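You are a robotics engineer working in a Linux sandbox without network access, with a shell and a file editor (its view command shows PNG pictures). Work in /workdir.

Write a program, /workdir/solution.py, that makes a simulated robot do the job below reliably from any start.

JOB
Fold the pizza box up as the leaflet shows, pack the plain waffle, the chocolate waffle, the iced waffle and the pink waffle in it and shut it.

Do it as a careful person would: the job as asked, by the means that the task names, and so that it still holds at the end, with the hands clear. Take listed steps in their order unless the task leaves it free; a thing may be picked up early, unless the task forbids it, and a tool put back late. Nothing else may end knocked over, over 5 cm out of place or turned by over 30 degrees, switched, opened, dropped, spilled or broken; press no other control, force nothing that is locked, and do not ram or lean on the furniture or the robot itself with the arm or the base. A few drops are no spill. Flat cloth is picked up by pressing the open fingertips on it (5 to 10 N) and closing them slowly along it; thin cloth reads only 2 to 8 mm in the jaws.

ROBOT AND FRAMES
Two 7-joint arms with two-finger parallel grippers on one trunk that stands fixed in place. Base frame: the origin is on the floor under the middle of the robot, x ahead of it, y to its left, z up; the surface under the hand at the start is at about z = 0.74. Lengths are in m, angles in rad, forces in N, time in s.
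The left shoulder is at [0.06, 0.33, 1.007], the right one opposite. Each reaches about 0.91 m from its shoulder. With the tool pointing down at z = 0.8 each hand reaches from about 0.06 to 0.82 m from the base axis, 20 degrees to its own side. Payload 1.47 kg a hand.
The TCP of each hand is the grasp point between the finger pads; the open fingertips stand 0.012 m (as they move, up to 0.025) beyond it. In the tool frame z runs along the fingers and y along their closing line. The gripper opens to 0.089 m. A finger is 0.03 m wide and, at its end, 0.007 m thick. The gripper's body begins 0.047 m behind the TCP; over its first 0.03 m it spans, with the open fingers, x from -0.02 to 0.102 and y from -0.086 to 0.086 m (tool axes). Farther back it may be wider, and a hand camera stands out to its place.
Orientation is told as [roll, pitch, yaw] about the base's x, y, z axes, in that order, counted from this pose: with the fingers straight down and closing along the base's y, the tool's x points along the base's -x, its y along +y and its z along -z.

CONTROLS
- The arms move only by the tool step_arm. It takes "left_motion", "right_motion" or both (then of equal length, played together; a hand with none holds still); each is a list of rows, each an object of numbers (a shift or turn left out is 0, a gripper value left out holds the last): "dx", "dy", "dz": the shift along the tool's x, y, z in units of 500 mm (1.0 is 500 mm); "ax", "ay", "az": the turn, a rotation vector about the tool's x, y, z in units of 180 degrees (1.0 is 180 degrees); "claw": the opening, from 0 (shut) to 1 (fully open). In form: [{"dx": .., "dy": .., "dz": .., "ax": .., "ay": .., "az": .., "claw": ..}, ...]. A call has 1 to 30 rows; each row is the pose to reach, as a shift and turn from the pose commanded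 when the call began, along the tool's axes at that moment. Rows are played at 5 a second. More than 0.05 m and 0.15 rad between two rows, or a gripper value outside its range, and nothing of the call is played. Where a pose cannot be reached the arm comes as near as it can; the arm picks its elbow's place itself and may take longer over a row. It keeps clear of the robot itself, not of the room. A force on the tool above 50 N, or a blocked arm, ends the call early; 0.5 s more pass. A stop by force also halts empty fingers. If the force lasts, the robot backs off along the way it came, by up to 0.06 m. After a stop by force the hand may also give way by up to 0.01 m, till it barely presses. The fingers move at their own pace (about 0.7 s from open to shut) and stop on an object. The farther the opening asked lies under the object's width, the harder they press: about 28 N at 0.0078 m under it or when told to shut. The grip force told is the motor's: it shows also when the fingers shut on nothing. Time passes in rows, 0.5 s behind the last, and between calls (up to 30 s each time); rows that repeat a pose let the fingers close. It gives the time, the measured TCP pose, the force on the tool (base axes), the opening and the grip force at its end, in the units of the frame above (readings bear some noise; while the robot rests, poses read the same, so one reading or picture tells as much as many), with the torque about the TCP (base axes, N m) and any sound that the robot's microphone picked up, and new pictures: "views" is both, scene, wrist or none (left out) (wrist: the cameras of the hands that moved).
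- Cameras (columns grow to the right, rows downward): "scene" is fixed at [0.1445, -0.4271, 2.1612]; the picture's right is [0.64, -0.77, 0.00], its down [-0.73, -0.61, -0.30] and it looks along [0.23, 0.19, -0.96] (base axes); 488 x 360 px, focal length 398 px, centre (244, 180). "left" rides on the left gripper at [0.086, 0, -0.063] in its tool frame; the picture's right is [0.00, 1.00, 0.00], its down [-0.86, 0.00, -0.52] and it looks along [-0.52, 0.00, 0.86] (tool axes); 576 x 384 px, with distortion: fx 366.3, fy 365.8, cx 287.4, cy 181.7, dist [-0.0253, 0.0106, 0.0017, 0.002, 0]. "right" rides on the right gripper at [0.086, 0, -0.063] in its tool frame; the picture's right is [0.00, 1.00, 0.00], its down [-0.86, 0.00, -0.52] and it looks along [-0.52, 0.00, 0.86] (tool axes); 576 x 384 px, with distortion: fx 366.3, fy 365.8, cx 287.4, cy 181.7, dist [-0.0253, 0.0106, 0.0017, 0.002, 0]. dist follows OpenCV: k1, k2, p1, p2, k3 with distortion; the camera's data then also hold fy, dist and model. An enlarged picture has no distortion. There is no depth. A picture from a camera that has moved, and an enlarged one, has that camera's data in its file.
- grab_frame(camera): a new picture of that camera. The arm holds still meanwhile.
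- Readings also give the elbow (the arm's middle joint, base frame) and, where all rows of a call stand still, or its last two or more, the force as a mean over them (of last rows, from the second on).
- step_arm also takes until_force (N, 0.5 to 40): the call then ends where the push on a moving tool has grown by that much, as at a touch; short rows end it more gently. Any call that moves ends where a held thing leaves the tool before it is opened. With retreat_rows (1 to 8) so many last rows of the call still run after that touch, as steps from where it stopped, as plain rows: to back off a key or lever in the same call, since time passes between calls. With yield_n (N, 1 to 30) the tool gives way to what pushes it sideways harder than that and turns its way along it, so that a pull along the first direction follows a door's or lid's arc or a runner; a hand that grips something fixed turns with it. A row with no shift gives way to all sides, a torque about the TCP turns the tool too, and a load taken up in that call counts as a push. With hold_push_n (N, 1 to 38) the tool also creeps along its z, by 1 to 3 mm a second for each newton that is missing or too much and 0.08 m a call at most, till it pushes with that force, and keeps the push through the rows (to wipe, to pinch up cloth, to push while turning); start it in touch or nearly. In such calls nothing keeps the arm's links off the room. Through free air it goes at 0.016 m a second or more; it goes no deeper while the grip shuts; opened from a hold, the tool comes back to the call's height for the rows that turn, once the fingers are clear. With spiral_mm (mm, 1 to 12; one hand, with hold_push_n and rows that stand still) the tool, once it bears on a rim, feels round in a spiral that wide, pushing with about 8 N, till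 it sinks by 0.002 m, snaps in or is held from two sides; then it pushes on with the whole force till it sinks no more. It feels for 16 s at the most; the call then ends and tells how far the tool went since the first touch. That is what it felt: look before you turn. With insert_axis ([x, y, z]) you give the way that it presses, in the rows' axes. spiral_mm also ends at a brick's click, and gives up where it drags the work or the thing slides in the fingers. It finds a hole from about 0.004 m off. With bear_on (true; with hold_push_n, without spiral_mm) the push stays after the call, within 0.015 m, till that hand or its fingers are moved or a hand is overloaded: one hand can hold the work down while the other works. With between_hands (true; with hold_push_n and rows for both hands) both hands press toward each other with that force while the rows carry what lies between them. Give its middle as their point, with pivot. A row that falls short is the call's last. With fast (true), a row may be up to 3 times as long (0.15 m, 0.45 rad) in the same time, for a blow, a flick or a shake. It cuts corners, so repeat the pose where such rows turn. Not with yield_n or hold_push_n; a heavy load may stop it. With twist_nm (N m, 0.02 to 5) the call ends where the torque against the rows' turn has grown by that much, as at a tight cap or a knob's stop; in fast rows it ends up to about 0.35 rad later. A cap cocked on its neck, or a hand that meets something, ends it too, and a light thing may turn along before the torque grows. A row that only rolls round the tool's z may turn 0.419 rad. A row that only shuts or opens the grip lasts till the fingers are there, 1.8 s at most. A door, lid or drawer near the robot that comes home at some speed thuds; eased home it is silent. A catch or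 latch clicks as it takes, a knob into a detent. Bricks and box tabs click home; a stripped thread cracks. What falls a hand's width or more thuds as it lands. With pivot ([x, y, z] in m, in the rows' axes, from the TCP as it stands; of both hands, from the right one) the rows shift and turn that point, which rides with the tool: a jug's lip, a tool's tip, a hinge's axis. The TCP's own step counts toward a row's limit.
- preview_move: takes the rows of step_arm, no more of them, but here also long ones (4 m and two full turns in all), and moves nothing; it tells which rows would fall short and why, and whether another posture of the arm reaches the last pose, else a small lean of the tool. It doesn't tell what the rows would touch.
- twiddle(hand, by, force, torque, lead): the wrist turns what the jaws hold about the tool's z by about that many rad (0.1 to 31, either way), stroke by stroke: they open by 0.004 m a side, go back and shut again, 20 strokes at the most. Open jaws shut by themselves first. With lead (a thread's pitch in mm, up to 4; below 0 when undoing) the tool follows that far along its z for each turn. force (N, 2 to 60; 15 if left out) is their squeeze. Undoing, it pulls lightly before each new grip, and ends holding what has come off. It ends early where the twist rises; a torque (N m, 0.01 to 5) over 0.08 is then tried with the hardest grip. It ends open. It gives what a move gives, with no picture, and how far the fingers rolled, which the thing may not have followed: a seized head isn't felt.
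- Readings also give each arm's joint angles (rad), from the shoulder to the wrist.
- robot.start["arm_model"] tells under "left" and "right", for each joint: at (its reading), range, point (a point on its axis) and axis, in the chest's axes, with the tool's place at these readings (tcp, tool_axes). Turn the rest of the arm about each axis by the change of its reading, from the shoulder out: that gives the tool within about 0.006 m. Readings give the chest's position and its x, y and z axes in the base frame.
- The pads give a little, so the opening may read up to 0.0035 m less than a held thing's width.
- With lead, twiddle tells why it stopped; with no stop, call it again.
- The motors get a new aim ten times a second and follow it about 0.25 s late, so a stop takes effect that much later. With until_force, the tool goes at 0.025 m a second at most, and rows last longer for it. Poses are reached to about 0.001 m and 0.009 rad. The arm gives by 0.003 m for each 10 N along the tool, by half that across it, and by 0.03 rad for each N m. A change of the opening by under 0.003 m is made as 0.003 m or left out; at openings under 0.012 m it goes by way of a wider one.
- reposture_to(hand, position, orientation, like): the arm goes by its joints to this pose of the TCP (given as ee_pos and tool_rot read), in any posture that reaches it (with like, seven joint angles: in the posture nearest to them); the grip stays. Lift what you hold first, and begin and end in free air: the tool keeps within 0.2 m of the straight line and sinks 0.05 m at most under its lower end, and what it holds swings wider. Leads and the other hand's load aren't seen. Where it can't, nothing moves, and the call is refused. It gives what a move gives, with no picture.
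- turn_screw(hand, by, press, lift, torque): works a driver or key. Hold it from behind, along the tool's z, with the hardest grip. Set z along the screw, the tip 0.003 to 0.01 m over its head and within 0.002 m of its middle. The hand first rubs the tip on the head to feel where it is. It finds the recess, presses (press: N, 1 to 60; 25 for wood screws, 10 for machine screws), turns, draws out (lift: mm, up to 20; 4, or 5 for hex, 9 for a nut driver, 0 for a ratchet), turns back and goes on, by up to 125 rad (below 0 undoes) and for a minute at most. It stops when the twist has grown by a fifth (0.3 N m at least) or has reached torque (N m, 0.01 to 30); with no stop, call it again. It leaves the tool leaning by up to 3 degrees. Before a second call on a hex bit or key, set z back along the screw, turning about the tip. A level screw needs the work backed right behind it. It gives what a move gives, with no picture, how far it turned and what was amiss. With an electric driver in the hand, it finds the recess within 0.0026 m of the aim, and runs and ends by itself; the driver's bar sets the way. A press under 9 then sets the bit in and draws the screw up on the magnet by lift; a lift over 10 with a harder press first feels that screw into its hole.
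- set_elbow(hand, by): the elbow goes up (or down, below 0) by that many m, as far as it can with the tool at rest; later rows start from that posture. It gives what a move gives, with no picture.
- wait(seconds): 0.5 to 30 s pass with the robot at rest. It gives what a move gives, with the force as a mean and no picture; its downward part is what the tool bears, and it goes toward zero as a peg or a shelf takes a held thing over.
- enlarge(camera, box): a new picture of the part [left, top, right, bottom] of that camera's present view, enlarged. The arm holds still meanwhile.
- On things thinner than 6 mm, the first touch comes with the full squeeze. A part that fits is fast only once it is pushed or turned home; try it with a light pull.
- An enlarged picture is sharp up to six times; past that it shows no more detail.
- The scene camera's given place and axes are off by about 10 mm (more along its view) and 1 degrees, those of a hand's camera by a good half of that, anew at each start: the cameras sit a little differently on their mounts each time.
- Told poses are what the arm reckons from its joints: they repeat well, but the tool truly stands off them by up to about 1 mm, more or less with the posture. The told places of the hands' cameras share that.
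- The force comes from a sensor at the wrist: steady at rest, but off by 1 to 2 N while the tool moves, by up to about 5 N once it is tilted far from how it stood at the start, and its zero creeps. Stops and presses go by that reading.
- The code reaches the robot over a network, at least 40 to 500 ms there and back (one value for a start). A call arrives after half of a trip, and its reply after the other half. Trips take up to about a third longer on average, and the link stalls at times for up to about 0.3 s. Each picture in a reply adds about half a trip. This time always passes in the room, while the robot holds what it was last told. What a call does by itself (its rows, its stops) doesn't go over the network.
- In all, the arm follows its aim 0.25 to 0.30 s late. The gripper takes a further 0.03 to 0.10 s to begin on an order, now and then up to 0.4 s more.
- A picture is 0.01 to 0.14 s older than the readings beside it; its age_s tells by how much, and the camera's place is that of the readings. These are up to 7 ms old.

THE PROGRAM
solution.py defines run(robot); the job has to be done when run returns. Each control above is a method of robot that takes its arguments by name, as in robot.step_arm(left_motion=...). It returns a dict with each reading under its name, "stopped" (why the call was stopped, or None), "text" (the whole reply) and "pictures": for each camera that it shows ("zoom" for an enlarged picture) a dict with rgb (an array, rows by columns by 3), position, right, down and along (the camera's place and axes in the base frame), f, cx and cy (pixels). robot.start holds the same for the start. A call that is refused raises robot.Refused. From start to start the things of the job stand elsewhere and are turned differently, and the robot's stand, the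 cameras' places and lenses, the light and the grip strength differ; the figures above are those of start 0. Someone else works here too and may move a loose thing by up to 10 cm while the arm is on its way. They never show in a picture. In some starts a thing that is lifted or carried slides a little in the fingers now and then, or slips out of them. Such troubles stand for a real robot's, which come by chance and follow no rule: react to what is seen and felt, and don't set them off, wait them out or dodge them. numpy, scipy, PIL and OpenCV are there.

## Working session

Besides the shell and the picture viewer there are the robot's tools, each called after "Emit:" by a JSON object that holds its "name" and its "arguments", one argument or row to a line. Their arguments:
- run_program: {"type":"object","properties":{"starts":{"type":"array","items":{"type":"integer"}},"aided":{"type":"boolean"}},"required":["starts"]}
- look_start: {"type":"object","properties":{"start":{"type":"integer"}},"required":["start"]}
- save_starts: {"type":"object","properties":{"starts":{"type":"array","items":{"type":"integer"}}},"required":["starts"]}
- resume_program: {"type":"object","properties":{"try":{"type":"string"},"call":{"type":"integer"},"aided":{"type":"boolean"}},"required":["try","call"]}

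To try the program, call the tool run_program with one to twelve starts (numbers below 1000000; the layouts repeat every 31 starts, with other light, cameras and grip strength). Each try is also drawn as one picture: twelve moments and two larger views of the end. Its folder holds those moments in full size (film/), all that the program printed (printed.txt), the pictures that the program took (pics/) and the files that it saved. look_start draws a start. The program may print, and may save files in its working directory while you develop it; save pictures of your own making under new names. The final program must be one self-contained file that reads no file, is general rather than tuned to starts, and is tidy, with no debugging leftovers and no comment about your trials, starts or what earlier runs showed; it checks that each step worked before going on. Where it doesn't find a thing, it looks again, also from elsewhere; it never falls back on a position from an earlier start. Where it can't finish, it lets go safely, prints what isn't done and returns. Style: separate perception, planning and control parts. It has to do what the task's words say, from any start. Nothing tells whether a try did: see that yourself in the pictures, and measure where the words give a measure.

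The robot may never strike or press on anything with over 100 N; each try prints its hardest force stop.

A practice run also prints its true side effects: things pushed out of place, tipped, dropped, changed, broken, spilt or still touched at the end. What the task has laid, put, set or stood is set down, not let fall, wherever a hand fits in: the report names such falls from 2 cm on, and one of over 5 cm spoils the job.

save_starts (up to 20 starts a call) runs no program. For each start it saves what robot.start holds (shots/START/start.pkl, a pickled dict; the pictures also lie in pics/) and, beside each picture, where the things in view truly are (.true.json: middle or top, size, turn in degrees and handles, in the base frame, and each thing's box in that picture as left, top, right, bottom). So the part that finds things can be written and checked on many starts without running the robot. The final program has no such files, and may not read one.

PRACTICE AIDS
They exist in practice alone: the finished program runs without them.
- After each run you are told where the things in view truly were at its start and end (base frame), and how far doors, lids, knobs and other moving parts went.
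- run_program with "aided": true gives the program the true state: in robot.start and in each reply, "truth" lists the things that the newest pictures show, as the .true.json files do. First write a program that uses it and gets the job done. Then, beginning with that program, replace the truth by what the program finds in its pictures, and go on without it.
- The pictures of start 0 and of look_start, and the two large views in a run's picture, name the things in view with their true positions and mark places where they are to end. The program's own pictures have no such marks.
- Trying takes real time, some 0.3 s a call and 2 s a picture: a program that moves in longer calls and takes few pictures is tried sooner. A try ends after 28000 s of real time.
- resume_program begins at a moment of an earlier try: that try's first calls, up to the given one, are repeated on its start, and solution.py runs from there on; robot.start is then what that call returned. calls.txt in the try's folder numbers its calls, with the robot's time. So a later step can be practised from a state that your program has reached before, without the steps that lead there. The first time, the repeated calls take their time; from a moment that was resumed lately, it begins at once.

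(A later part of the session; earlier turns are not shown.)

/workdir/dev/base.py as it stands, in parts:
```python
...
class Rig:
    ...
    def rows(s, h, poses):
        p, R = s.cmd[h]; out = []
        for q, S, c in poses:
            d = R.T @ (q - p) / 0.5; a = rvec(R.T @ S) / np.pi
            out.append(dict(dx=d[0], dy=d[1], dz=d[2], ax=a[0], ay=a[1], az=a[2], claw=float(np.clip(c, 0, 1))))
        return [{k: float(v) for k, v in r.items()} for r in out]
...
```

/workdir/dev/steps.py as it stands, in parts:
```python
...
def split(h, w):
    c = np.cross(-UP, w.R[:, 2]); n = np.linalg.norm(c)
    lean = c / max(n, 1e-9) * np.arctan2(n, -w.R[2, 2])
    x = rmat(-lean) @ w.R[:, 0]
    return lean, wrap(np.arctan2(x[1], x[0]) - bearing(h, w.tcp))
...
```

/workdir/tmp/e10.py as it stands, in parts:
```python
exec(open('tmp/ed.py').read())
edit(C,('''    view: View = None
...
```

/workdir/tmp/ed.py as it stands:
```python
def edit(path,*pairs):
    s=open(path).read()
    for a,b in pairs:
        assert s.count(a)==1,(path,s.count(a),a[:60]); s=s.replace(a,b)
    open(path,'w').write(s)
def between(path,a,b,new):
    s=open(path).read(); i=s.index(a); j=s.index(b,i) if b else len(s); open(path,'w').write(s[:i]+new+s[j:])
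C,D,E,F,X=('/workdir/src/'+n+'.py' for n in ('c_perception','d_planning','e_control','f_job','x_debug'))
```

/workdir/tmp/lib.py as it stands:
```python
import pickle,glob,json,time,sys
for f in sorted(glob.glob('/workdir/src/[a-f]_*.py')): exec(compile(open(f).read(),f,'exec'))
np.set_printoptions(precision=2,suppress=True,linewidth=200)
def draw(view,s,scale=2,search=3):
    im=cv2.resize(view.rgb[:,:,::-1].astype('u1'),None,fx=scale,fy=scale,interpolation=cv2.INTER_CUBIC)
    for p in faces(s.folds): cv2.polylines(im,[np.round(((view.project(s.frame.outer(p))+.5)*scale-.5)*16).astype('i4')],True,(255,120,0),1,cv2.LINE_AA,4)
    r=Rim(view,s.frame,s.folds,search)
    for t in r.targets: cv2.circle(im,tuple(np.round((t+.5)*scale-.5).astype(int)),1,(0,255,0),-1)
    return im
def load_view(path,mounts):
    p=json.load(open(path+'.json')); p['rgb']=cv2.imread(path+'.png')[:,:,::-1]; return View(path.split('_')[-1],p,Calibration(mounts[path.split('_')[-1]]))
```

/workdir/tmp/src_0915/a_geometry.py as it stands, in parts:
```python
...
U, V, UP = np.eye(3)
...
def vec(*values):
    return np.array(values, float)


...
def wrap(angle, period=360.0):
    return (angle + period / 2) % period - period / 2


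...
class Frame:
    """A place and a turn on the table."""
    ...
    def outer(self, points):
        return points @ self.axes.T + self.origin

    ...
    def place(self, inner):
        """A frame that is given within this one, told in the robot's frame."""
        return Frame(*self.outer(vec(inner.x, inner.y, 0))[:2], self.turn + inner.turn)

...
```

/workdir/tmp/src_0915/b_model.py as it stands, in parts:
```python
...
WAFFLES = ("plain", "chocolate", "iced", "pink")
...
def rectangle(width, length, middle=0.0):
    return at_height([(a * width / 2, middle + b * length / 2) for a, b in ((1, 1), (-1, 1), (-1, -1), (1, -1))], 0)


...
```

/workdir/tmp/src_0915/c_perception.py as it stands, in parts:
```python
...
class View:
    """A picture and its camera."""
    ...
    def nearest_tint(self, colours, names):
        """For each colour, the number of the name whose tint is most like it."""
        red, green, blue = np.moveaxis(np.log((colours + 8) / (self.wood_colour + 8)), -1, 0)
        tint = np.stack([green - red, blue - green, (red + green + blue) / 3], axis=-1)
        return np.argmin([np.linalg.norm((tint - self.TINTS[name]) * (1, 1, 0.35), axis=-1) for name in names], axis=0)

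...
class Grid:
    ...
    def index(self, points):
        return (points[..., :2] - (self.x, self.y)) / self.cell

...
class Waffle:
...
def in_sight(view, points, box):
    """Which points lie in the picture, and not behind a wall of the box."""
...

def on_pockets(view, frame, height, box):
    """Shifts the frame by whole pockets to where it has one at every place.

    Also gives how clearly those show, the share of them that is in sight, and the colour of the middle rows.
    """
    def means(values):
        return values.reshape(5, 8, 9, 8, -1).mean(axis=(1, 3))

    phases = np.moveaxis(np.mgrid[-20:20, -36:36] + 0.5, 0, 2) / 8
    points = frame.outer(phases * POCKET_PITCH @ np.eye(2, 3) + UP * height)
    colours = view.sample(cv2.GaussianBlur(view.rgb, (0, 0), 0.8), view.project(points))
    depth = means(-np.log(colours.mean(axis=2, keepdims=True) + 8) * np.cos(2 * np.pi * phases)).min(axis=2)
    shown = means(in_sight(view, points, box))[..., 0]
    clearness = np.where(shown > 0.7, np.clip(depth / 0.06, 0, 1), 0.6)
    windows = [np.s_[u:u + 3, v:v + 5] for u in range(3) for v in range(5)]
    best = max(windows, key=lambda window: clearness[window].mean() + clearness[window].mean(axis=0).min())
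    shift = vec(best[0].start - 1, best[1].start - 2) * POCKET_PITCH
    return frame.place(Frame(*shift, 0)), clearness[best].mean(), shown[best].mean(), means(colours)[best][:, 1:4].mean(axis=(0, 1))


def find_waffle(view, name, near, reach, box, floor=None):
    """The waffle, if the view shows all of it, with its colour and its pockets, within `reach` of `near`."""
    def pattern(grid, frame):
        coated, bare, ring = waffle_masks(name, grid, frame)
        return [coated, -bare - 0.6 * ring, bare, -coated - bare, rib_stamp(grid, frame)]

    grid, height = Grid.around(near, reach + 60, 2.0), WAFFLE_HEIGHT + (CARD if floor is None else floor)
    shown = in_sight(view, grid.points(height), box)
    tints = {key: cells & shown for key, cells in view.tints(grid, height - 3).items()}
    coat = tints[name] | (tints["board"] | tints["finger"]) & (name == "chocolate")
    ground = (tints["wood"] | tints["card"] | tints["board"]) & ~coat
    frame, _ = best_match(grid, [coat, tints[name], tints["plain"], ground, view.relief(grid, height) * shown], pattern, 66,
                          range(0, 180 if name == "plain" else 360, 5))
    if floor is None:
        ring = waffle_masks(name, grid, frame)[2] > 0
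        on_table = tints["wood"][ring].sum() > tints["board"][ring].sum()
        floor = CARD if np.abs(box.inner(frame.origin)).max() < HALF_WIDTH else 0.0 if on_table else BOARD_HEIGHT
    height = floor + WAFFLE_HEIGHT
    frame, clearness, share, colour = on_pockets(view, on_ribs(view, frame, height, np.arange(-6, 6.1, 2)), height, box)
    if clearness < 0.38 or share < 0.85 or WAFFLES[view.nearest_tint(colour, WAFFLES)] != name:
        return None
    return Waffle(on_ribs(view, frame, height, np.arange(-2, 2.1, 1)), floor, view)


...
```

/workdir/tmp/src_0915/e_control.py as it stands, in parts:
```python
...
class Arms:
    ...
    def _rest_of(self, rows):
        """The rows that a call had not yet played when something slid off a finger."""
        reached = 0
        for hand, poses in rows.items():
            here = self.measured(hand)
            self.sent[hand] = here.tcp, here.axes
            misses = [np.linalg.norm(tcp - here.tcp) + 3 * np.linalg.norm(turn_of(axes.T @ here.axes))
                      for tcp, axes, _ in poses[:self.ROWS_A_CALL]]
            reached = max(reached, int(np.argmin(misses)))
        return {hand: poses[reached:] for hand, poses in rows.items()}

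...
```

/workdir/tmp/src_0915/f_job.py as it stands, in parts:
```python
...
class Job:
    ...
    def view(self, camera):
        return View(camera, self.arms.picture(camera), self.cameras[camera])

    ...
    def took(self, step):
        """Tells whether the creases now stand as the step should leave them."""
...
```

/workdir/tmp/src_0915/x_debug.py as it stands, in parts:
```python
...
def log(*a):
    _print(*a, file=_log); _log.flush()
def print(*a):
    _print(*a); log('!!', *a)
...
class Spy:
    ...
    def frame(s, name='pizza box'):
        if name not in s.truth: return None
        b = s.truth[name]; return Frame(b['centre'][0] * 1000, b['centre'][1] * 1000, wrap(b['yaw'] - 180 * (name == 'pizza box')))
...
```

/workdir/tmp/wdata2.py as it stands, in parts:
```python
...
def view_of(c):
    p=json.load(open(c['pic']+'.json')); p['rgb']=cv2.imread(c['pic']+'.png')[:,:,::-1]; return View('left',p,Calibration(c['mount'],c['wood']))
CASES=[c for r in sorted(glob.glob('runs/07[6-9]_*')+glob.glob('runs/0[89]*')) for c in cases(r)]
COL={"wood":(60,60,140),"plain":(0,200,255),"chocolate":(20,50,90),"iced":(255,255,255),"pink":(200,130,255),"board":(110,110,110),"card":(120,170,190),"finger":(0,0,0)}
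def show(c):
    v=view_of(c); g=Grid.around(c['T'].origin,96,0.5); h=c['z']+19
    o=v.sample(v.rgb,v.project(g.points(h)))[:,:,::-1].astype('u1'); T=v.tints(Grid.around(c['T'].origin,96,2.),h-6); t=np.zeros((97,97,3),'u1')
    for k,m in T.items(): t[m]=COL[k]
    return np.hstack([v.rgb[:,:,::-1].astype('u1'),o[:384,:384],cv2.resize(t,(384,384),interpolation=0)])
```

```bash
cd /workdir; cat > tmp/sum.py <<'EOF'
import sys,re,glob,os
for r in sorted(glob.glob(f'/workdir/runs/{sys.argv[1]}_*')):
    L=open(r+'/log.txt').read(); n=int(r.split('start')[-1])
    slides=re.findall(r'slide .*\] (two|press|pinch \w+)',L); took=[t for t in re.findall(r'took (.*) (True|False)',L)]
    last={}
    for m in re.finditer(r'spot (\w+) \[[^\]]*\] (\S+) in box \[([^\]]*)\]',L): last[m[1]]=(m[2],[round(float(x)) for x in m[3].split()])
    print(n,'L%d'%(n%31),'first',took[0][0] if took else None,'|',' '.join(s.replace('pinch ','')[0] for s in slides),'| failed',[t[0] for t in took if t[1]=='False'],'| edge',re.findall(r'edge (\S+)',L),'drift',re.findall(r'drift (\S+)',L),'jumps',L.count('jump'))
    print('     ',[v[1] if v[0]=='3.0' else v for v in last.values()],re.findall(r'opening (.*)',L)[1:], 'min agr',min(map(float,re.findall(r'agr (\S+) err [^\n]*\]\n',L.split('== 13')[0])),default=0), [l[:70] for l in re.findall(r'!! (.*)',L)][:4], L.count('left the tool'), 'TB' if 'Traceback' in L else '')
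EOF
python3 tmp/sum.py 085; cat > tmp/ends.py <<'EOF'
import sys,glob,cv2,numpy as np
ims=[]
for r in sorted(glob.glob(f'/workdir/runs/{sys.argv[1]}_*')):
    f=sorted(glob.glob(r+'/film/*')); 
    if len(sys.argv)>2: print(f)
    im=cv2.resize(cv2.imread(f[-1]),(480,360),interpolation=cv2.INTER_AREA); cv2.putText(im,r.split('_')[-1],(5,350),0,0.7,(0,255,255),2); ims.append(im)
while len(ims)%4: ims.append(ims[0]*0)
cv2.imwrite('/workdir/tmp/a.png',np.vstack([np.hstack(ims[i:i+4]) for i in range(0,len(ims),4)]))
EOF
ls runs/085_start1086/film; python3 tmp/ends.py 085
```

```text
1086 L1 first far side | p f n n f f | failed [] | edge ['-0.7', '0.1', '-2.5', '-0.6', '-1.2', '0.9'] drift ['-1', '0', '-1', '-1'] jumps 3
      [[46, 35], [-43, -37], [45, -38], [-42, 36]] ['2.7 75 BW=87 LID=92 fW=98 nW=96 FL=87'] min agr 0.49 [] 1 
1098 L13 first near side | n n | failed [] | edge ['0.2', '-1.1', '-1.9', '0.6', '0.3', '-0.4'] drift ['0', '2', '-2', '0', '1', '2'] jumps 5
      [[46, 35], [-41, -36], [46, -36], [-42, 34]] ['3.2 88 LID=92 fW=98 nW=96 FL=87'] min agr 0.51 [] 2 
1100 L15 first near side | p n n n | failed [] | edge ['0.7', '-1.3', '-0.7', '0.2', '1.5', '-0.2'] drift ['-1', '0', '-1', '-1'] jumps 2
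      [[43, 35], [-43, -36], [43, -37], [-44, 35]] ['3.5 67 LID=93 fW=98 FL=87'] min agr 0.48 [] 1 
1102 L17 first far side | p f f f n n | failed [] | edge ['0.6', '0.4', '-3.1', '1.7', '0.6', '-0.2'] drift ['-1', '2', '1', '0', '2'] jumps 5
      [[44, 38], [-44, -34], [45, -35], [-42, 36]] ['4.1 65 BW=87 LID=93 fW=98 FL=87'] min agr 0.43 ["trying again: the iced waffle isn't where it was", "trying again: the iced waffle isn't where it was"] 8 
1103 L18 first near side | p t n n n | failed [] | edge ['-0.1', '-0.6', '0.4', '-0.4', '-0.1', '0.2'] drift ['-1', '-1', '-2', '-1'] jumps 6
      [[43, 33], [-42, -39], [-43, 34], [45, -39]] ['4.2 88 LID=94 fW=98 nW=95 FL=86'] min agr 0.51 ['trying again: a finger met something beside the chocolate waffle'] 1 
1104 L19 first far side | f n n | failed [] | edge ['0.5', '-0.4', '-1.1', '-0.1', '-0.5', '1.0'] drift ['-1', '1', '2', '0'] jumps 3
      [[43, 35], [-42, -38], [-43, 33], [44, -38]] ['3.6 68 LID=93 fW=99 nW=96 FL=87'] min agr 0.54 [] 0 
1105 L20 first far side | f n n n | failed [] | edge ['0.1', '0.4', '-0.5', '-0.5', '-0.2', '0.0'] drift ['-1', '-1', '-1', '-1'] jumps 3
      [[44, 35], [-45, -37], [42, -38], [-44, 35]] ['3.8 88 BW=87 LID=93 fW=98 FL=87'] min agr 0.58 [] 1 
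1107 L22 first near side | n | failed [] | edge ['0.6', '-1.7', '-0.2', '0.3', '1.5', '-1.2'] drift ['-1', '-1', '-1', '-1'] jumps 4
      [[43, 34], [-42, -38], [-44, 35], [44, -38]] ['3.6 88 BW=87 LID=93 fW=98 FL=87'] min agr 0.56 [] 1 
1108 L23 first far side | f n n | failed [] | edge ['-0.8', '0.5', '-4.3', '0.1', '1.0', '0.1'] drift ['0', '0', '1', '1'] jumps 6
      [[43, 37], [-45, -35], [46, -37], [-44, 36]] ['5.3 88 LID=93 fW=98 nW=96 FL=86'] min agr 0.51 [] 0 
1111 L26 first near side | p n n n n n | failed [] | edge ['0.3', '-0.4', '-2.2', '0.1', '-0.1', '0.6'] drift ['1', '0', '1', '-1'] jumps 3
      [[44, 34], [-42, -38], [43, -37], [-42, 35]] ['3.5 88 LID=94 fW=98 nW=96 FL=86'] min agr 0.57 [] 1 
1112 L27 first far side | p f n n f f | failed [] | edge ['-0.0', '-0.9', '0.1', '0.2', '-0.5', '0.7'] drift ['-1', '-1', '-2', '-1'] jumps 6
      [[37, -46], [-37, 43], [37, 43], [-36, -45]] ['3.6 74 BW=87 LID=93 nW=96 FL=87'] min agr 0.39 [] 1 
1115 L30 first far side | f n n | failed [] | edge ['0.5', '-0.9', '-0.6', '-0.2', '-0.5', '1.1'] drift ['-2', '-2', '-2', '-1'] jumps 3
      [[44, 34], [-45, 35], [43, -38], [-44, -38]] ['4.3 89 BW=87 LID=93 fW=98 nW=97 FL=87'] min agr 0.48 [] 0 
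00_0s.png
01_33s.png
02_77s.png
03_119s.png
04_178s.png
05_253s.png
06_317s.png
07_443s.png
08_620s.png
09_766s.png
10_900s.png
11_1019s.png
```

View /workdir/runs/085_start1102/film.png

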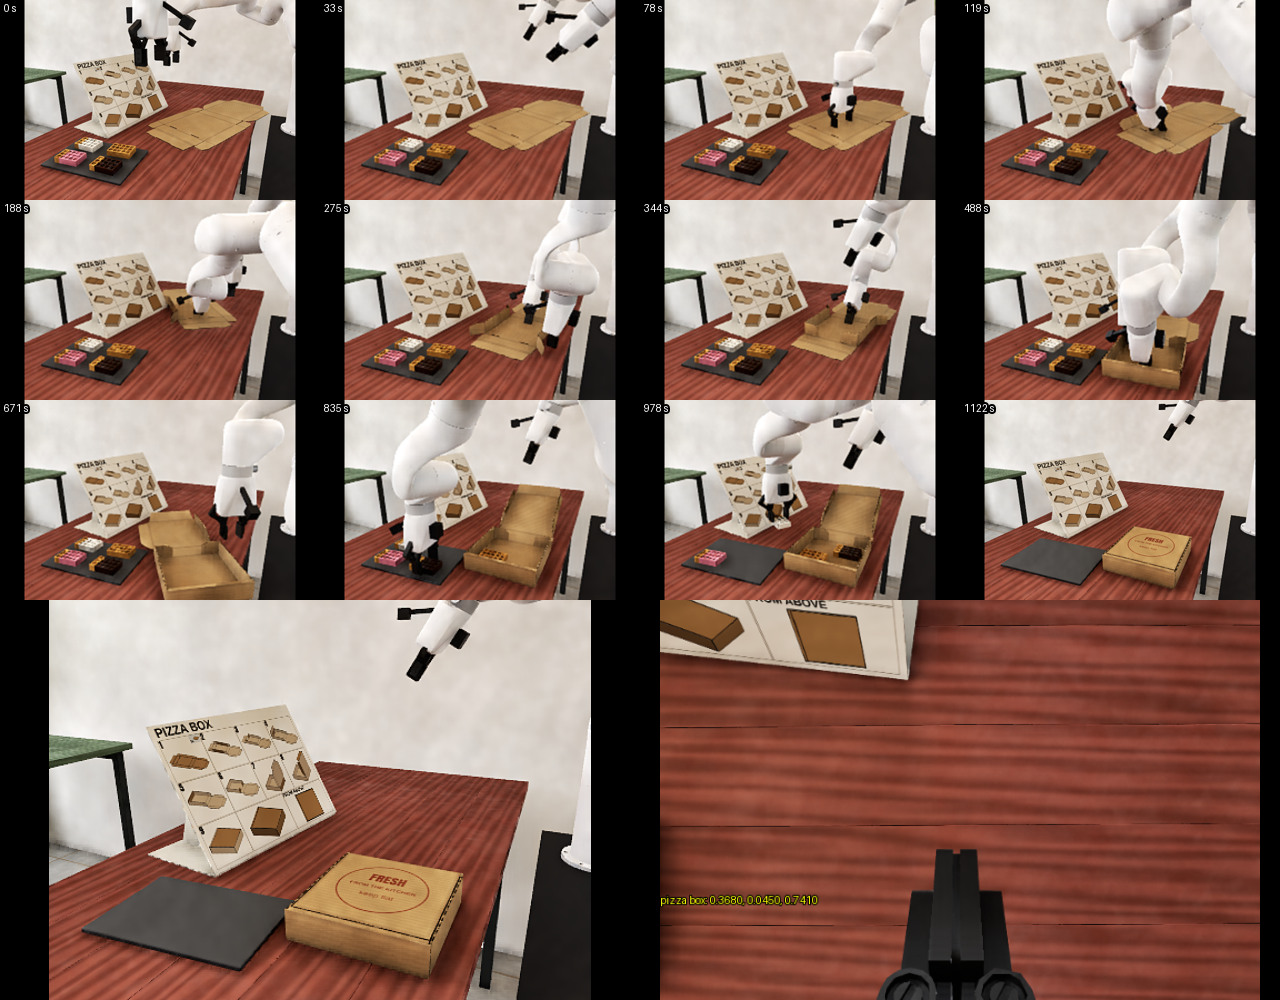

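```bash
cd /workdir; grep -n -E "left the tool|slide|^==" runs/085_start1102/log.txt | cut -c1-130 | head -36; sed -n '/== 12/,/== 13/p' runs/085_start1102/log.txt | grep -v "fit right" | cut -c1-150 | sed -n '12,40p'; grep -B7 -A6 "a finger met" runs/085_start1103/log.txt | cut -c1-150
```

```text
3:== 0 call 32 t=57 
4:  slide [ 419.7 -225.8  -21.3] [ 369.  -220.   -21.3] press
6:   #41 note: stopped in row 6 (right hand): the held thing left the tool; the commanded pose is now the measured one
18:== 1 call 65 t=143 fF=-40 fB=-40
19:  slide [ 373.  -218.6  -21.9] [ 497. -380.   35.] pinch far
32:== 2 call 98 t=225 fF=-40 nF=-39 fB=-40 nB=-39
33:  slide [ 499.3 -378.7   35.2] [ 401. -180.   -7.] pinch far
42:== 3 call 129 t=299 fB=-40 nB=-39
49:== 4 call 147 t=336 fB=-40 nB=-39
67:== 5 call 172 t=406 fB=-40 nB=-39
68:  slide [ 401.  -177.5   -6.7] [369.  60.   7.] pinch far
76:== 6 call 197 t=466 fB=-40
83:== 7 call 212 t=497 
94:== 8 call 231 t=539 FL=36
102:== 9 call 249 t=582 BW=6
103:  slide [369.5  59.9   6.9] [321. 120.  35.] pinch near
116:== 10 call 282 t=662 BW=6 LID=-2 nW=97 FL=48
117:  slide [322.4 119.   34.9] [369.  40.   0.] pinch near
130:== 11 call 315 t=739 BW=5 LID=-2 fW=99 nW=96 FL=48
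138:== 12 call 333 t=779 FL=48
147:   #344 note: stopped in row 3 (left hand): the held thing left the tool; the commanded pose is now the measured one
148:   #345 note: stopped in row 3 (left hand): the held thing left the tool; the commanded pose is now the measured one
149:   #346 note: stopped in row 3 (left hand): the held thing left the tool; the commanded pose is now the measured one
186:   #426 note: stopped in row 3 (left hand): the held thing left the tool; the commanded pose is now the measured one
187:   #427 note: stopped in row 3 (left hand): the held thing left the tool; the commanded pose is now the measured one
201:   #459 note: stopped in row 3 (left hand): the held thing left the tool; the commanded pose is now the measured one
202:   #460 note: stopped in row 3 (left hand): the held thing left the tool; the commanded pose is now the measured one
207:== 13 call 470 t=1056 BW=28
245:== 14 call 493 t=1112 BW=87 LID=93 fW=98 FL=87
   gap 47.0 0.0475 2.7
  #356 spot plain [411.8  76.   90. ] 3.0 in box [44.3 37.5] err [-3.  -0.2  0. ] [0.412, 0.073, 0.752] 0
  #360 spot chocolate [562. 203. 273.] 8.0 in box [194.5 164. ] err [-3.  -0.8  0. ] [0.563, 0.2, 0.757] 0
  take chocolate 0 1 False [-44.  -38.5   0. ]
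   drift 2
   gap 47.0 0.048 1.9
  #372 spot chocolate [323.9   3.9 270. ] 3.0 in box [-43.9 -34.4] err [-3.9 -1.1  0. ] [0.325, 0.0, 0.752] 0
  #376 spot iced [696. 127. 271.] 8.0 in box [328.2  88.2] err [-3.   0.1  0. ] [0.696, 0.124, 0.757] 0
  take iced 0 1 False [ 44.  -38.5   0. ]
   drift 1
   gap 47.0 0.0473 2.9
  #388 spot iced [383.    2.7  90. ] 3.0 in box [ 15.1 -35.7] err [ -2.7 -29.    0. ] [0.412, 0.0, 0.752] 0
  #392 spot iced [411.6   2.6  90. ] 3.0 in box [ 43.7 -35.8] err [-2.6 -0.4  0. ] [0.412, 0.0, 0.752] 0
  #396 spot iced [0.412, 0.0, 0.752] 0
!! trying again: the iced waffle isn't where it was
  #403 spot iced [412.8   2.1 270. ] 3.0 in box [ 44.7 -35.8] err [-2.1  0.8  0. ] [0.412, 0.0, 0.752] 0
  #403 spot pink [0.688, 0.212, 0.757] 0
  #405 spot pink [688. 214. 277.] 8.0 in box [320.5 175.4] err [-2.   0.2  0. ] [0.688, 0.212, 0.757] 0
  #409 spot iced [0.412, 0.0, 0.752] 0
!! trying again: the iced waffle isn't where it was
  #416 spot iced [384.    1.2  90. ] 3.0 in box [ 15.7 -36.7] err [ -1.2 -28.    0. ] [0.412, 0.0, 0.752] 0
  #416 spot pink [0.688, 0.212, 0.757] 0
  #418 spot pink [688. 214. 277.] 8.0 in box [320.1 175.4] err [-2.   0.2  0. ] [0.688, 0.212, 0.757] 0
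  #420 spot iced [412.6   2.2  90. ] 3.0 in box [ 44.3 -35.8] err [-2.2  0.6  0. ] [0.412, 0.0, 0.752] 0
  take iced 0 -1 False [211.7 -52.4   0. ]
   #426 note: stopped in row 3 (left hand): the held thing left the tool; the commanded pose is now the measured one
   #427 note: stopped in row 3 (left hand): the held thing left the tool; the commanded pose is now the measured one
   gap 47.0 0.048 2.3
  #436 spot iced [575.  -8. 237.] 0.0 in box [207.  -46.5] err [-1.7 -1.1  0. ] [0.575, -0.01, 0.749] 0
   drift -1
   gap 47.0 0.0476 2.8
  #348 fit right [ 505.  -100.3   13.9] agr 0.63 err [ 0.2  0.7 -0.1]
  #353 spot plain [539.1 -57.6 104. ] 3.0 in box [43.3 33.2] err [-0.2  2.   0. ] [0.541, -0.057, 0.752] 0
  #355 fit right [ 504.7 -100.8   13.9] agr 0.64 err [-0.3  0.2 -0.1]
  #357 spot chocolate [540. 124.  14.] 8.0 in box [ 88.3 209.8] err [-0.5  2.2  0. ] [0.541, 0.122, 0.757] 0
  take chocolate 0 -1 False [-44.  -38.5   0. ]
!! trying again: a finger met something beside the chocolate waffle
  #364 fit right [ 504.6 -100.1   13.9] agr 0.75 err [-0.2  1.  -0.1]
  #366 spot chocolate [596. 157.  18.] 8.0 in box [150.4 227.7] err [-0.3  2.2  0. ] [0.597, 0.155, 0.757] 0
  #366 spot iced [590. 269.  12.] 8.0 in box [171.5 337.8] err [-0.6  2.2  0. ] [0.591, 0.267, 0.757] 0
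  #366 spot pink [506. 244.  18.] 8.0 in box [ 83.9 333.7] err [0.6 1.9 0. ] [0.506, 0.242, 0.757] 0
  #368 fit right [ 505.1 -100.5   13.9] agr 0.73 err [ 0.2  0.4 -0.1]
  #370 spot chocolate [596. 157.  18.] 8.0 in box [150.  228.2] err [-0.3  2.2  0. ] [0.597, 0.155, 0.757] 0
```

```bash
cd /workdir; sed -n '138,151p' runs/085_start1102/log.txt | cut -c1-130; awk '$1>=340 && $1<=350' runs/085_start1102/joints.txt | cut -d'|' -f1,2 | cut -c1-140; cat > tmp/w23.py <<'EOF'
exec(open('tmp/wdata2.py').read())
C=[c for c in CASES if c['run']=='1102' and c['n'] in (388,392,396,409,416,403) and c['name']=='iced']
cv2.imwrite('tmp/a.png',cv2.resize(np.vstack([np.hstack([show(c) for c in C[i:i+2]]) for i in (0,2,4)]),None,fx=.6,fy=.6,interpolation=cv2.INTER_AREA)); print([c['n'] for c in C],len(CASES))
EOF
python3 tmp/w23.py; cat tmp/w14.py
```

```text
== 12 call 333 t=779 FL=48
  #335 fit right [368.   38.2   0.1] agr 0.75 err [-0.   1.2  0.1]
  #337 spot plain [572. 115.  98.] 8.0 in box [204.2  76.4] err [-1.8  1.3  0. ] [0.571, 0.113, 0.757] 0
  #337 spot chocolate [563. 204. 273.] 8.0 in box [195.4 165.4] err [-4.   0.2  0. ] [0.563, 0.2, 0.757] 0
  #337 spot iced [696. 127. 272.] 8.0 in box [328.2  88.1] err [-3.   0.1  1. ] [0.696, 0.124, 0.757] 0
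  #337 spot pink [688. 214. 277.] 8.0 in box [320.4 175.1] err [-2.   0.2  0. ] [0.688, 0.212, 0.757] 0
  #339 fit right [367.9  38.4   0.1] agr 0.81 err [-0.1  1.4  0.1]
  #341 spot plain [571. 115.  98.] 8.0 in box [203.3  76.2] err [-2.   0.3  0. ] [0.571, 0.113, 0.757] 0
  take plain 0 -1 False [44.  34.5  0. ]
   #344 note: stopped in row 3 (left hand): the held thing left the tool; the commanded pose is now the measured one
   #345 note: stopped in row 3 (left hand): the held thing left the tool; the commanded pose is now the measured one
   #346 note: stopped in row 3 (left hand): the held thing left the tool; the commanded pose is now the measured one
   drift -1
   gap 47.0 0.0475 2.7
340 step_arm 795 | [572, 115, 845] [-0.1, 0.5, 0.5, 1.8, -0.3, 0.9, 0.7] gap 88.7 sq 0.1 F [-1, 1, 0] 
342 step_arm 797 | [572, 114, 799] [-0.0, 0.6, 0.5, 1.9, -0.3, 0.8, 0.8] gap 66.5 sq 0.0 F [0, 1, 0] 
343 step_arm 800 | [572, 115, 775] [-0.0, 0.6, 0.4, 1.9, -0.4, 0.8, 0.8] gap 66.5 sq 0.2 F [0, 1, 0] 
344 step_arm 802 | [572, 115, 775] [-0.0, 0.6, 0.4, 1.9, -0.4, 0.7, 0.8] gap 48.5 sq 2.1 F [0, 1, 0] 
345 step_arm 804 | [571, 115, 775] [-0.0, 0.6, 0.4, 1.9, -0.4, 0.7, 0.8] gap 48.5 sq 2.7 F [0, 1, 0] 
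346 step_arm 805 | [571, 115, 775] [-0.0, 0.6, 0.4, 1.9, -0.4, 0.7, 0.8] gap 48.5 sq 5.3 F [0, 1, 0] 
347 step_arm 807 | [571, 115, 775] [-0.0, 0.6, 0.4, 1.9, -0.4, 0.7, 0.8] gap 47.5 sq 3.1 F [-1, 1, 2] 
349 step_arm 809 | [570, 115, 836] [-0.0, 0.5, 0.5, 1.9, -0.3, 0.9, 0.7] gap 47.5 sq 2.7 F [0, 1, 0] 
350 step_arm 811 | [411, 73, 836] [-0.0, 0.1, 0.6, 2.3, -0.1, 0.7, 0.7] gap 47.5 sq 2.6 F [0, 1, 0] 
exec(open('tmp/wdata.py').read()); OLD=CASES
exec(open('tmp/wdata2.py').read())
from multiprocessing import Pool
cv2.setNumThreads(1)
ALL=[]
for c in OLD:
    if c['floor']==58: continue
    f,z=c['T'][c['name']]
    ALL.append(dict(run=c['run'],n=c['n'],name=c['name'],v=c['view'],T=f,z=z,hover=c['reach']==30,box=c['box'] if c['walls'] else Frame(-1000,0,0),tilt=0,flat=not c['walls']))
ALL+=CASES
def one(i):
    c=ALL[i]; v=View('left',*c['v']) if 'v' in c else view_of(c); f,z,box=c['T'],c['z'],c['box']; rng=np.random.default_rng(i)
    floor=min((0,3,8),key=lambda k:abs(k-z)) if c['hover'] or c.get('flat') and abs(z-3)<2 else None
    w=find_waffle(v,c['name'],f.origin+np.r_[rng.uniform(-1,1,2),0]*(12 if c['hover'] else 80),30 if c['hover'] else 150,box,floor)
    vis=in_sight(v,f.origin+UP*(z+19)+Frame(0,0,f.turn or 0).outer(rectangle(44,66))-vec(0,0,740),box).mean()
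    e=None if not w else (np.hypot(w.frame.x-f.x,w.frame.y-f.y),0 if f.turn is None else abs(wrap(w.frame.turn-f.turn,180)),abs(w.floor-z))
    return (c['run'],c['n'],c['name'],'hover' if c['hover'] else 'find',vis if c['tilt']<5 else 0,np.array([]),e)
t0=time.time(); R=Pool(2).map(one,range(len(ALL)),4); print(time.time()-t0)
for kind in ('find','hover'):
    for ch in (0,1):
        G=[r for r in R if r[3]==kind and r[6] and r[6][0]<6 and (r[2]=='chocolate')==ch]; S=np.array([r[5] for r in G]); E=np.array([r[6] for r in G])
        print(kind,ch,len(G),'scores min',S.min(0),'p5',np.percentile(S,5,axis=0),'err max',E.max(0),'med',np.median(E,0))
    for r in R:
        if r[3]==kind and (r[6] and (r[6][0]>=6 or r[6][2]>4) or not r[6] and r[4]>0.8): print('  ',r[:3],r[4],r[5],r[6] and np.round(r[6]))
    N=[r[5] for r in R if r[3]==kind and not r[6] and r[4]<=0.8]
    if N: print('  absent',len(N),[n.round(2).tolist() for n in N if n[1]>.4 and n[2]>0.15 and n[0]>.8])Traceback (most recent call last):
  File "/workdir/tmp/w23.py", line 1, in <module>
    exec(open('tmp/wdata2.py').read())
    ~~~~^^^^^^^^^^^^^^^^^^^^^^^^^^^^^^
  File "<string>", line 22, in <module>
  File "<string>", line 17, in cases
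KeyError: 488
```

View /workdir/tmp/a.png

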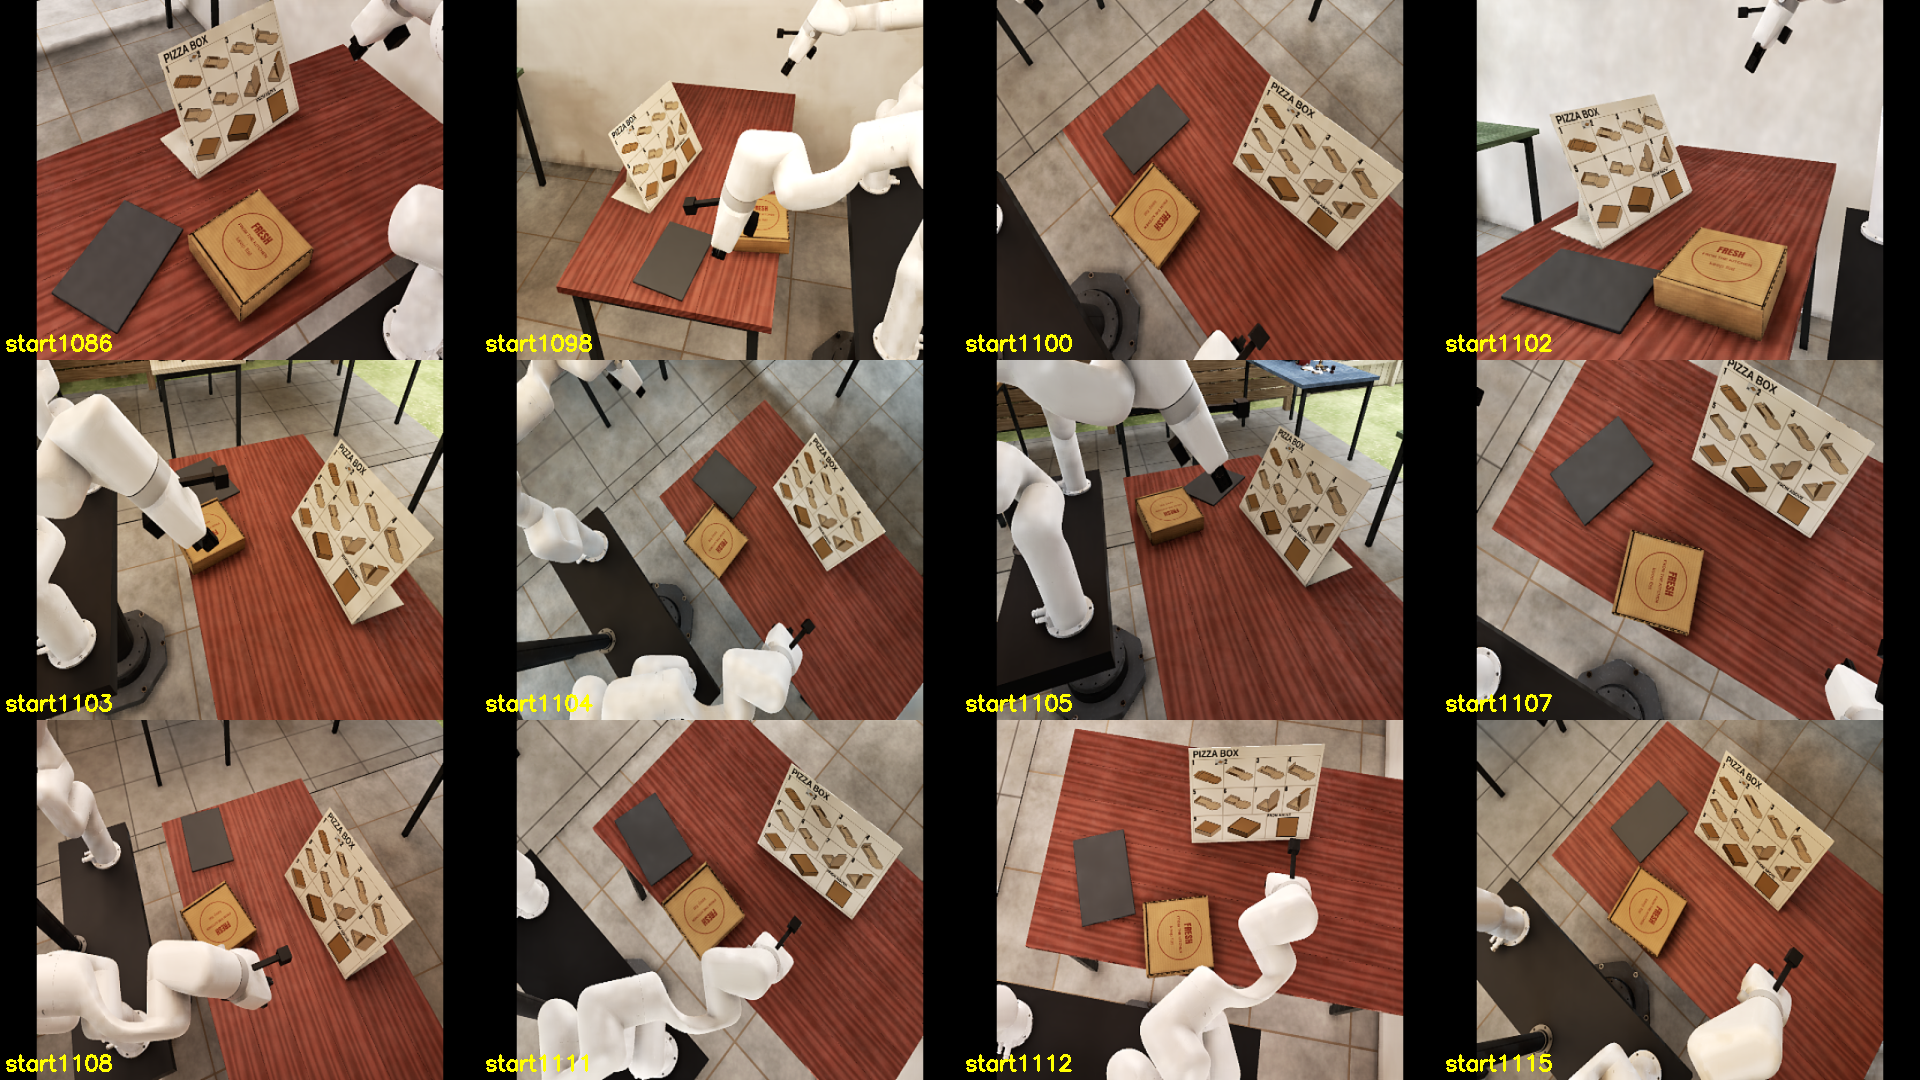

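```bash
cd /workdir; sed -i "s|glob.glob('runs/0\[89\]\*'))|[r for r in glob.glob('runs/08[5-9]*')+glob.glob('runs/09*') if os.path.exists(r+'/state_0.pkl')])|" tmp/wdata2.py; python3 tmp/w23.py
```

```text
[388, 392, 396, 403, 409, 416] 780
```

View /workdir/tmp/a.png

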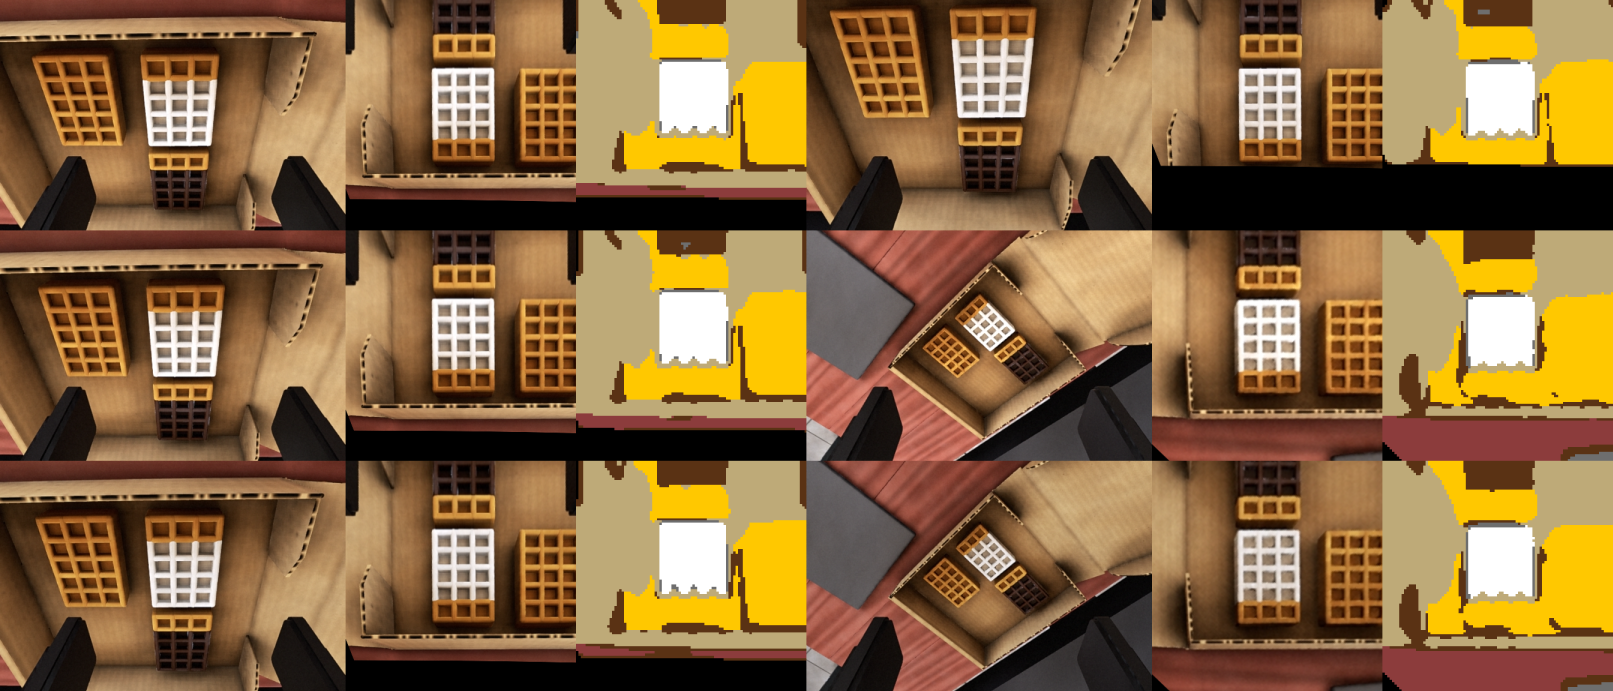

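```bash
cd /workdir; cat > tmp/w15.py <<'EOF'
exec(open('tmp/wdata.py').read()); OLD=CASES
exec(open('tmp/wdata2.py').read())
from multiprocessing import Pool
cv2.setNumThreads(1)
ALL=[]
for c in OLD:
    if c['floor']==58: continue
    f,z=c['T'][c['name']]
    ALL.append(dict(run=c['run'],n=c['n'],name=c['name'],v=c['view'],T=f,z=z,hover=c['reach']==30,box=c['box'] if c['walls'] else Frame(-1000,0,0),tilt=0,flat=not c['walls']))
ALL+=[c for c in CASES if c['tilt']<5 and not (c['run']=='1071' and c['n']>520)]
def one(i):
    c=ALL[i]; v=View('left',*c['v']) if 'v' in c else view_of(c); f,z,box=c['T'],c['z'],c['box']; rng=np.random.default_rng(i)
    floor=min((0,3,8),key=lambda k:abs(k-z)) if c['hover'] or c.get('flat') and abs(z-3)<2 else None
    w=find_waffle(v,c['name'],f.origin+np.r_[rng.uniform(-1,1,2),0]*(12 if c['hover'] else 80),30 if c['hover'] else 150,box,floor)
    vis=in_sight(v,f.origin+UP*(z+19)+Frame(0,0,f.turn or 0).outer(rectangle(44,66))-vec(0,0,740),box).mean()
    e=None if not w else (np.hypot(w.frame.x-f.x,w.frame.y-f.y),0 if f.turn is None else abs(wrap(w.frame.turn-f.turn,180)),abs(w.floor-z))
    return (c['run'],c['n'],c['name'],'hover' if c['hover'] else 'find',vis,e)
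t0=time.time(); R=Pool(2).map(one,range(len(ALL)),4); print(time.time()-t0)
for kind in ('find','hover'):
    print(kind,'good',sum(1 for r in R if r[3]==kind and r[5] and r[5][0]<6))
    print('  wrong',[(*r[:3],np.round(r[5]).astype(int).tolist()) for r in R if r[3]==kind and r[5] and (r[5][0]>=6 or r[5][2]>4)])
    print('  missed',[r[:3] for r in R if r[3]==kind and not r[5] and r[4]>0.8])
EOF
python3 tmp/w15.py; cat > tmp/e11.py <<'EOF'
exec(open('tmp/ed.py').read())
edit(C,('def on_pockets(view, frame, height, box):\n    """Shifts the frame by whole pockets to where it has one at every place.','def on_pockets(view, name, frame, height, box):\n    """Shifts the frame by whole pockets to where it has one at every place, with the right colour in its middle rows.'),
('''    windows = [np.s_''','''    coated = view.nearest_tint(means(colours), WAFFLES) == WAFFLES.index(name)
    windows = [np.s_'''),
('''clearness[window].mean() + clearness[window].mean(axis=0).min())''','''clearness[window].mean() + clearness[window].mean(axis=0).min() + coated[window][:, 1:4].mean())'''),
('on_pockets(view, on_ribs','on_pockets(view, name, on_ribs'))
edit(E,('''        reached = 0
        for hand, poses in rows.items():''','''        reached = 1
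        for hand, poses in rows.items():'''))
EOF
python3 tmp/e11.py; python3 tmp/w15.py
```

```text
235.83343815803528
find good 447
  wrong [('229', 96, 'iced', [29, 0, 0]), ('296', 79, 'iced', [30, 1, 0]), ('296', 98, 'iced', [30, 1, 0]), ('330', 79, 'iced', [29, 1, 0]), ('362', 80, 'iced', [30, 0, 0]), ('362', 96, 'iced', [30, 0, 0]), ('362', 117, 'iced', [29, 0, 0]), ('t9', 424, 'iced', [29, 0, 0]), ('t9', 439, 'pink', [6, 0, 10]), ('1102', 403, 'iced', [28, 0, 0]), ('1102', 420, 'iced', [28, 0, 0])]
  missed [('495', 34, 'chocolate'), ('t9', 404, 'iced'), ('1038', 315, 'chocolate'), ('1115', 296, 'chocolate')]
hover good 348
  wrong [('1066', 327, 'iced', [40, 2, 0]), ('1071', 492, 'plain', [10, 0, 0]), ('1102', 388, 'iced', [29, 0, 0]), ('1102', 392, 'iced', [29, 0, 0]), ('1102', 452, 'iced', [29, 0, 0])]
  missed [('1102', 396, 'iced')]
241.72006916999817
find good 444
  wrong [('229', 96, 'iced', [15, 0, 0]), ('264', 80, 'plain', [29, 1, 0]), ('296', 79, 'iced', [30, 1, 0]), ('296', 94, 'iced', [16, 0, 0]), ('t9', 404, 'iced', [30, 0, 0]), ('t9', 424, 'iced', [29, 0, 0]), ('t9', 439, 'pink', [6, 0, 10]), ('t9', 439, 'iced', [15, 0, 0]), ('1050', 368, 'chocolate', [15, 1, 0]), ('1050', 382, 'chocolate', [14, 1, 0]), ('1050', 389, 'chocolate', [15, 1, 0]), ('1050', 403, 'chocolate', [14, 1, 0]), ('1050', 431, 'chocolate', [14, 0, 0]), ('1050', 438, 'chocolate', [15, 0, 0]), ('1050', 452, 'chocolate', [14, 0, 0]), ('1050', 459, 'chocolate', [14, 0, 0]), ('1050', 466, 'chocolate', [14, 1, 0]), ('1102', 403, 'iced', [28, 0, 0]), ('1102', 420, 'iced', [28, 0, 0])]
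  missed [('495', 34, 'chocolate'), ('1038', 315, 'chocolate'), ('1115', 296, 'chocolate')]
hover good 344
  wrong [('1030', 289, 'chocolate', [14, 1, 0]), ('1053', 320, 'chocolate', [14, 1, 0]), ('1054', 349, 'chocolate', [14, 0, 0]), ('1064', 326, 'chocolate', [14, 0, 0]), ('1066', 327, 'iced', [26, 2, 0]), ('1071', 492, 'plain', [10, 0, 0]), ('1086', 373, 'chocolate', [15, 2, 0]), ('1098', 341, 'chocolate', [17, 0, 0]), ('1102', 396, 'iced', [28, 0, 0]), ('1108', 321, 'chocolate', [13, 0, 0])]
  missed []
```

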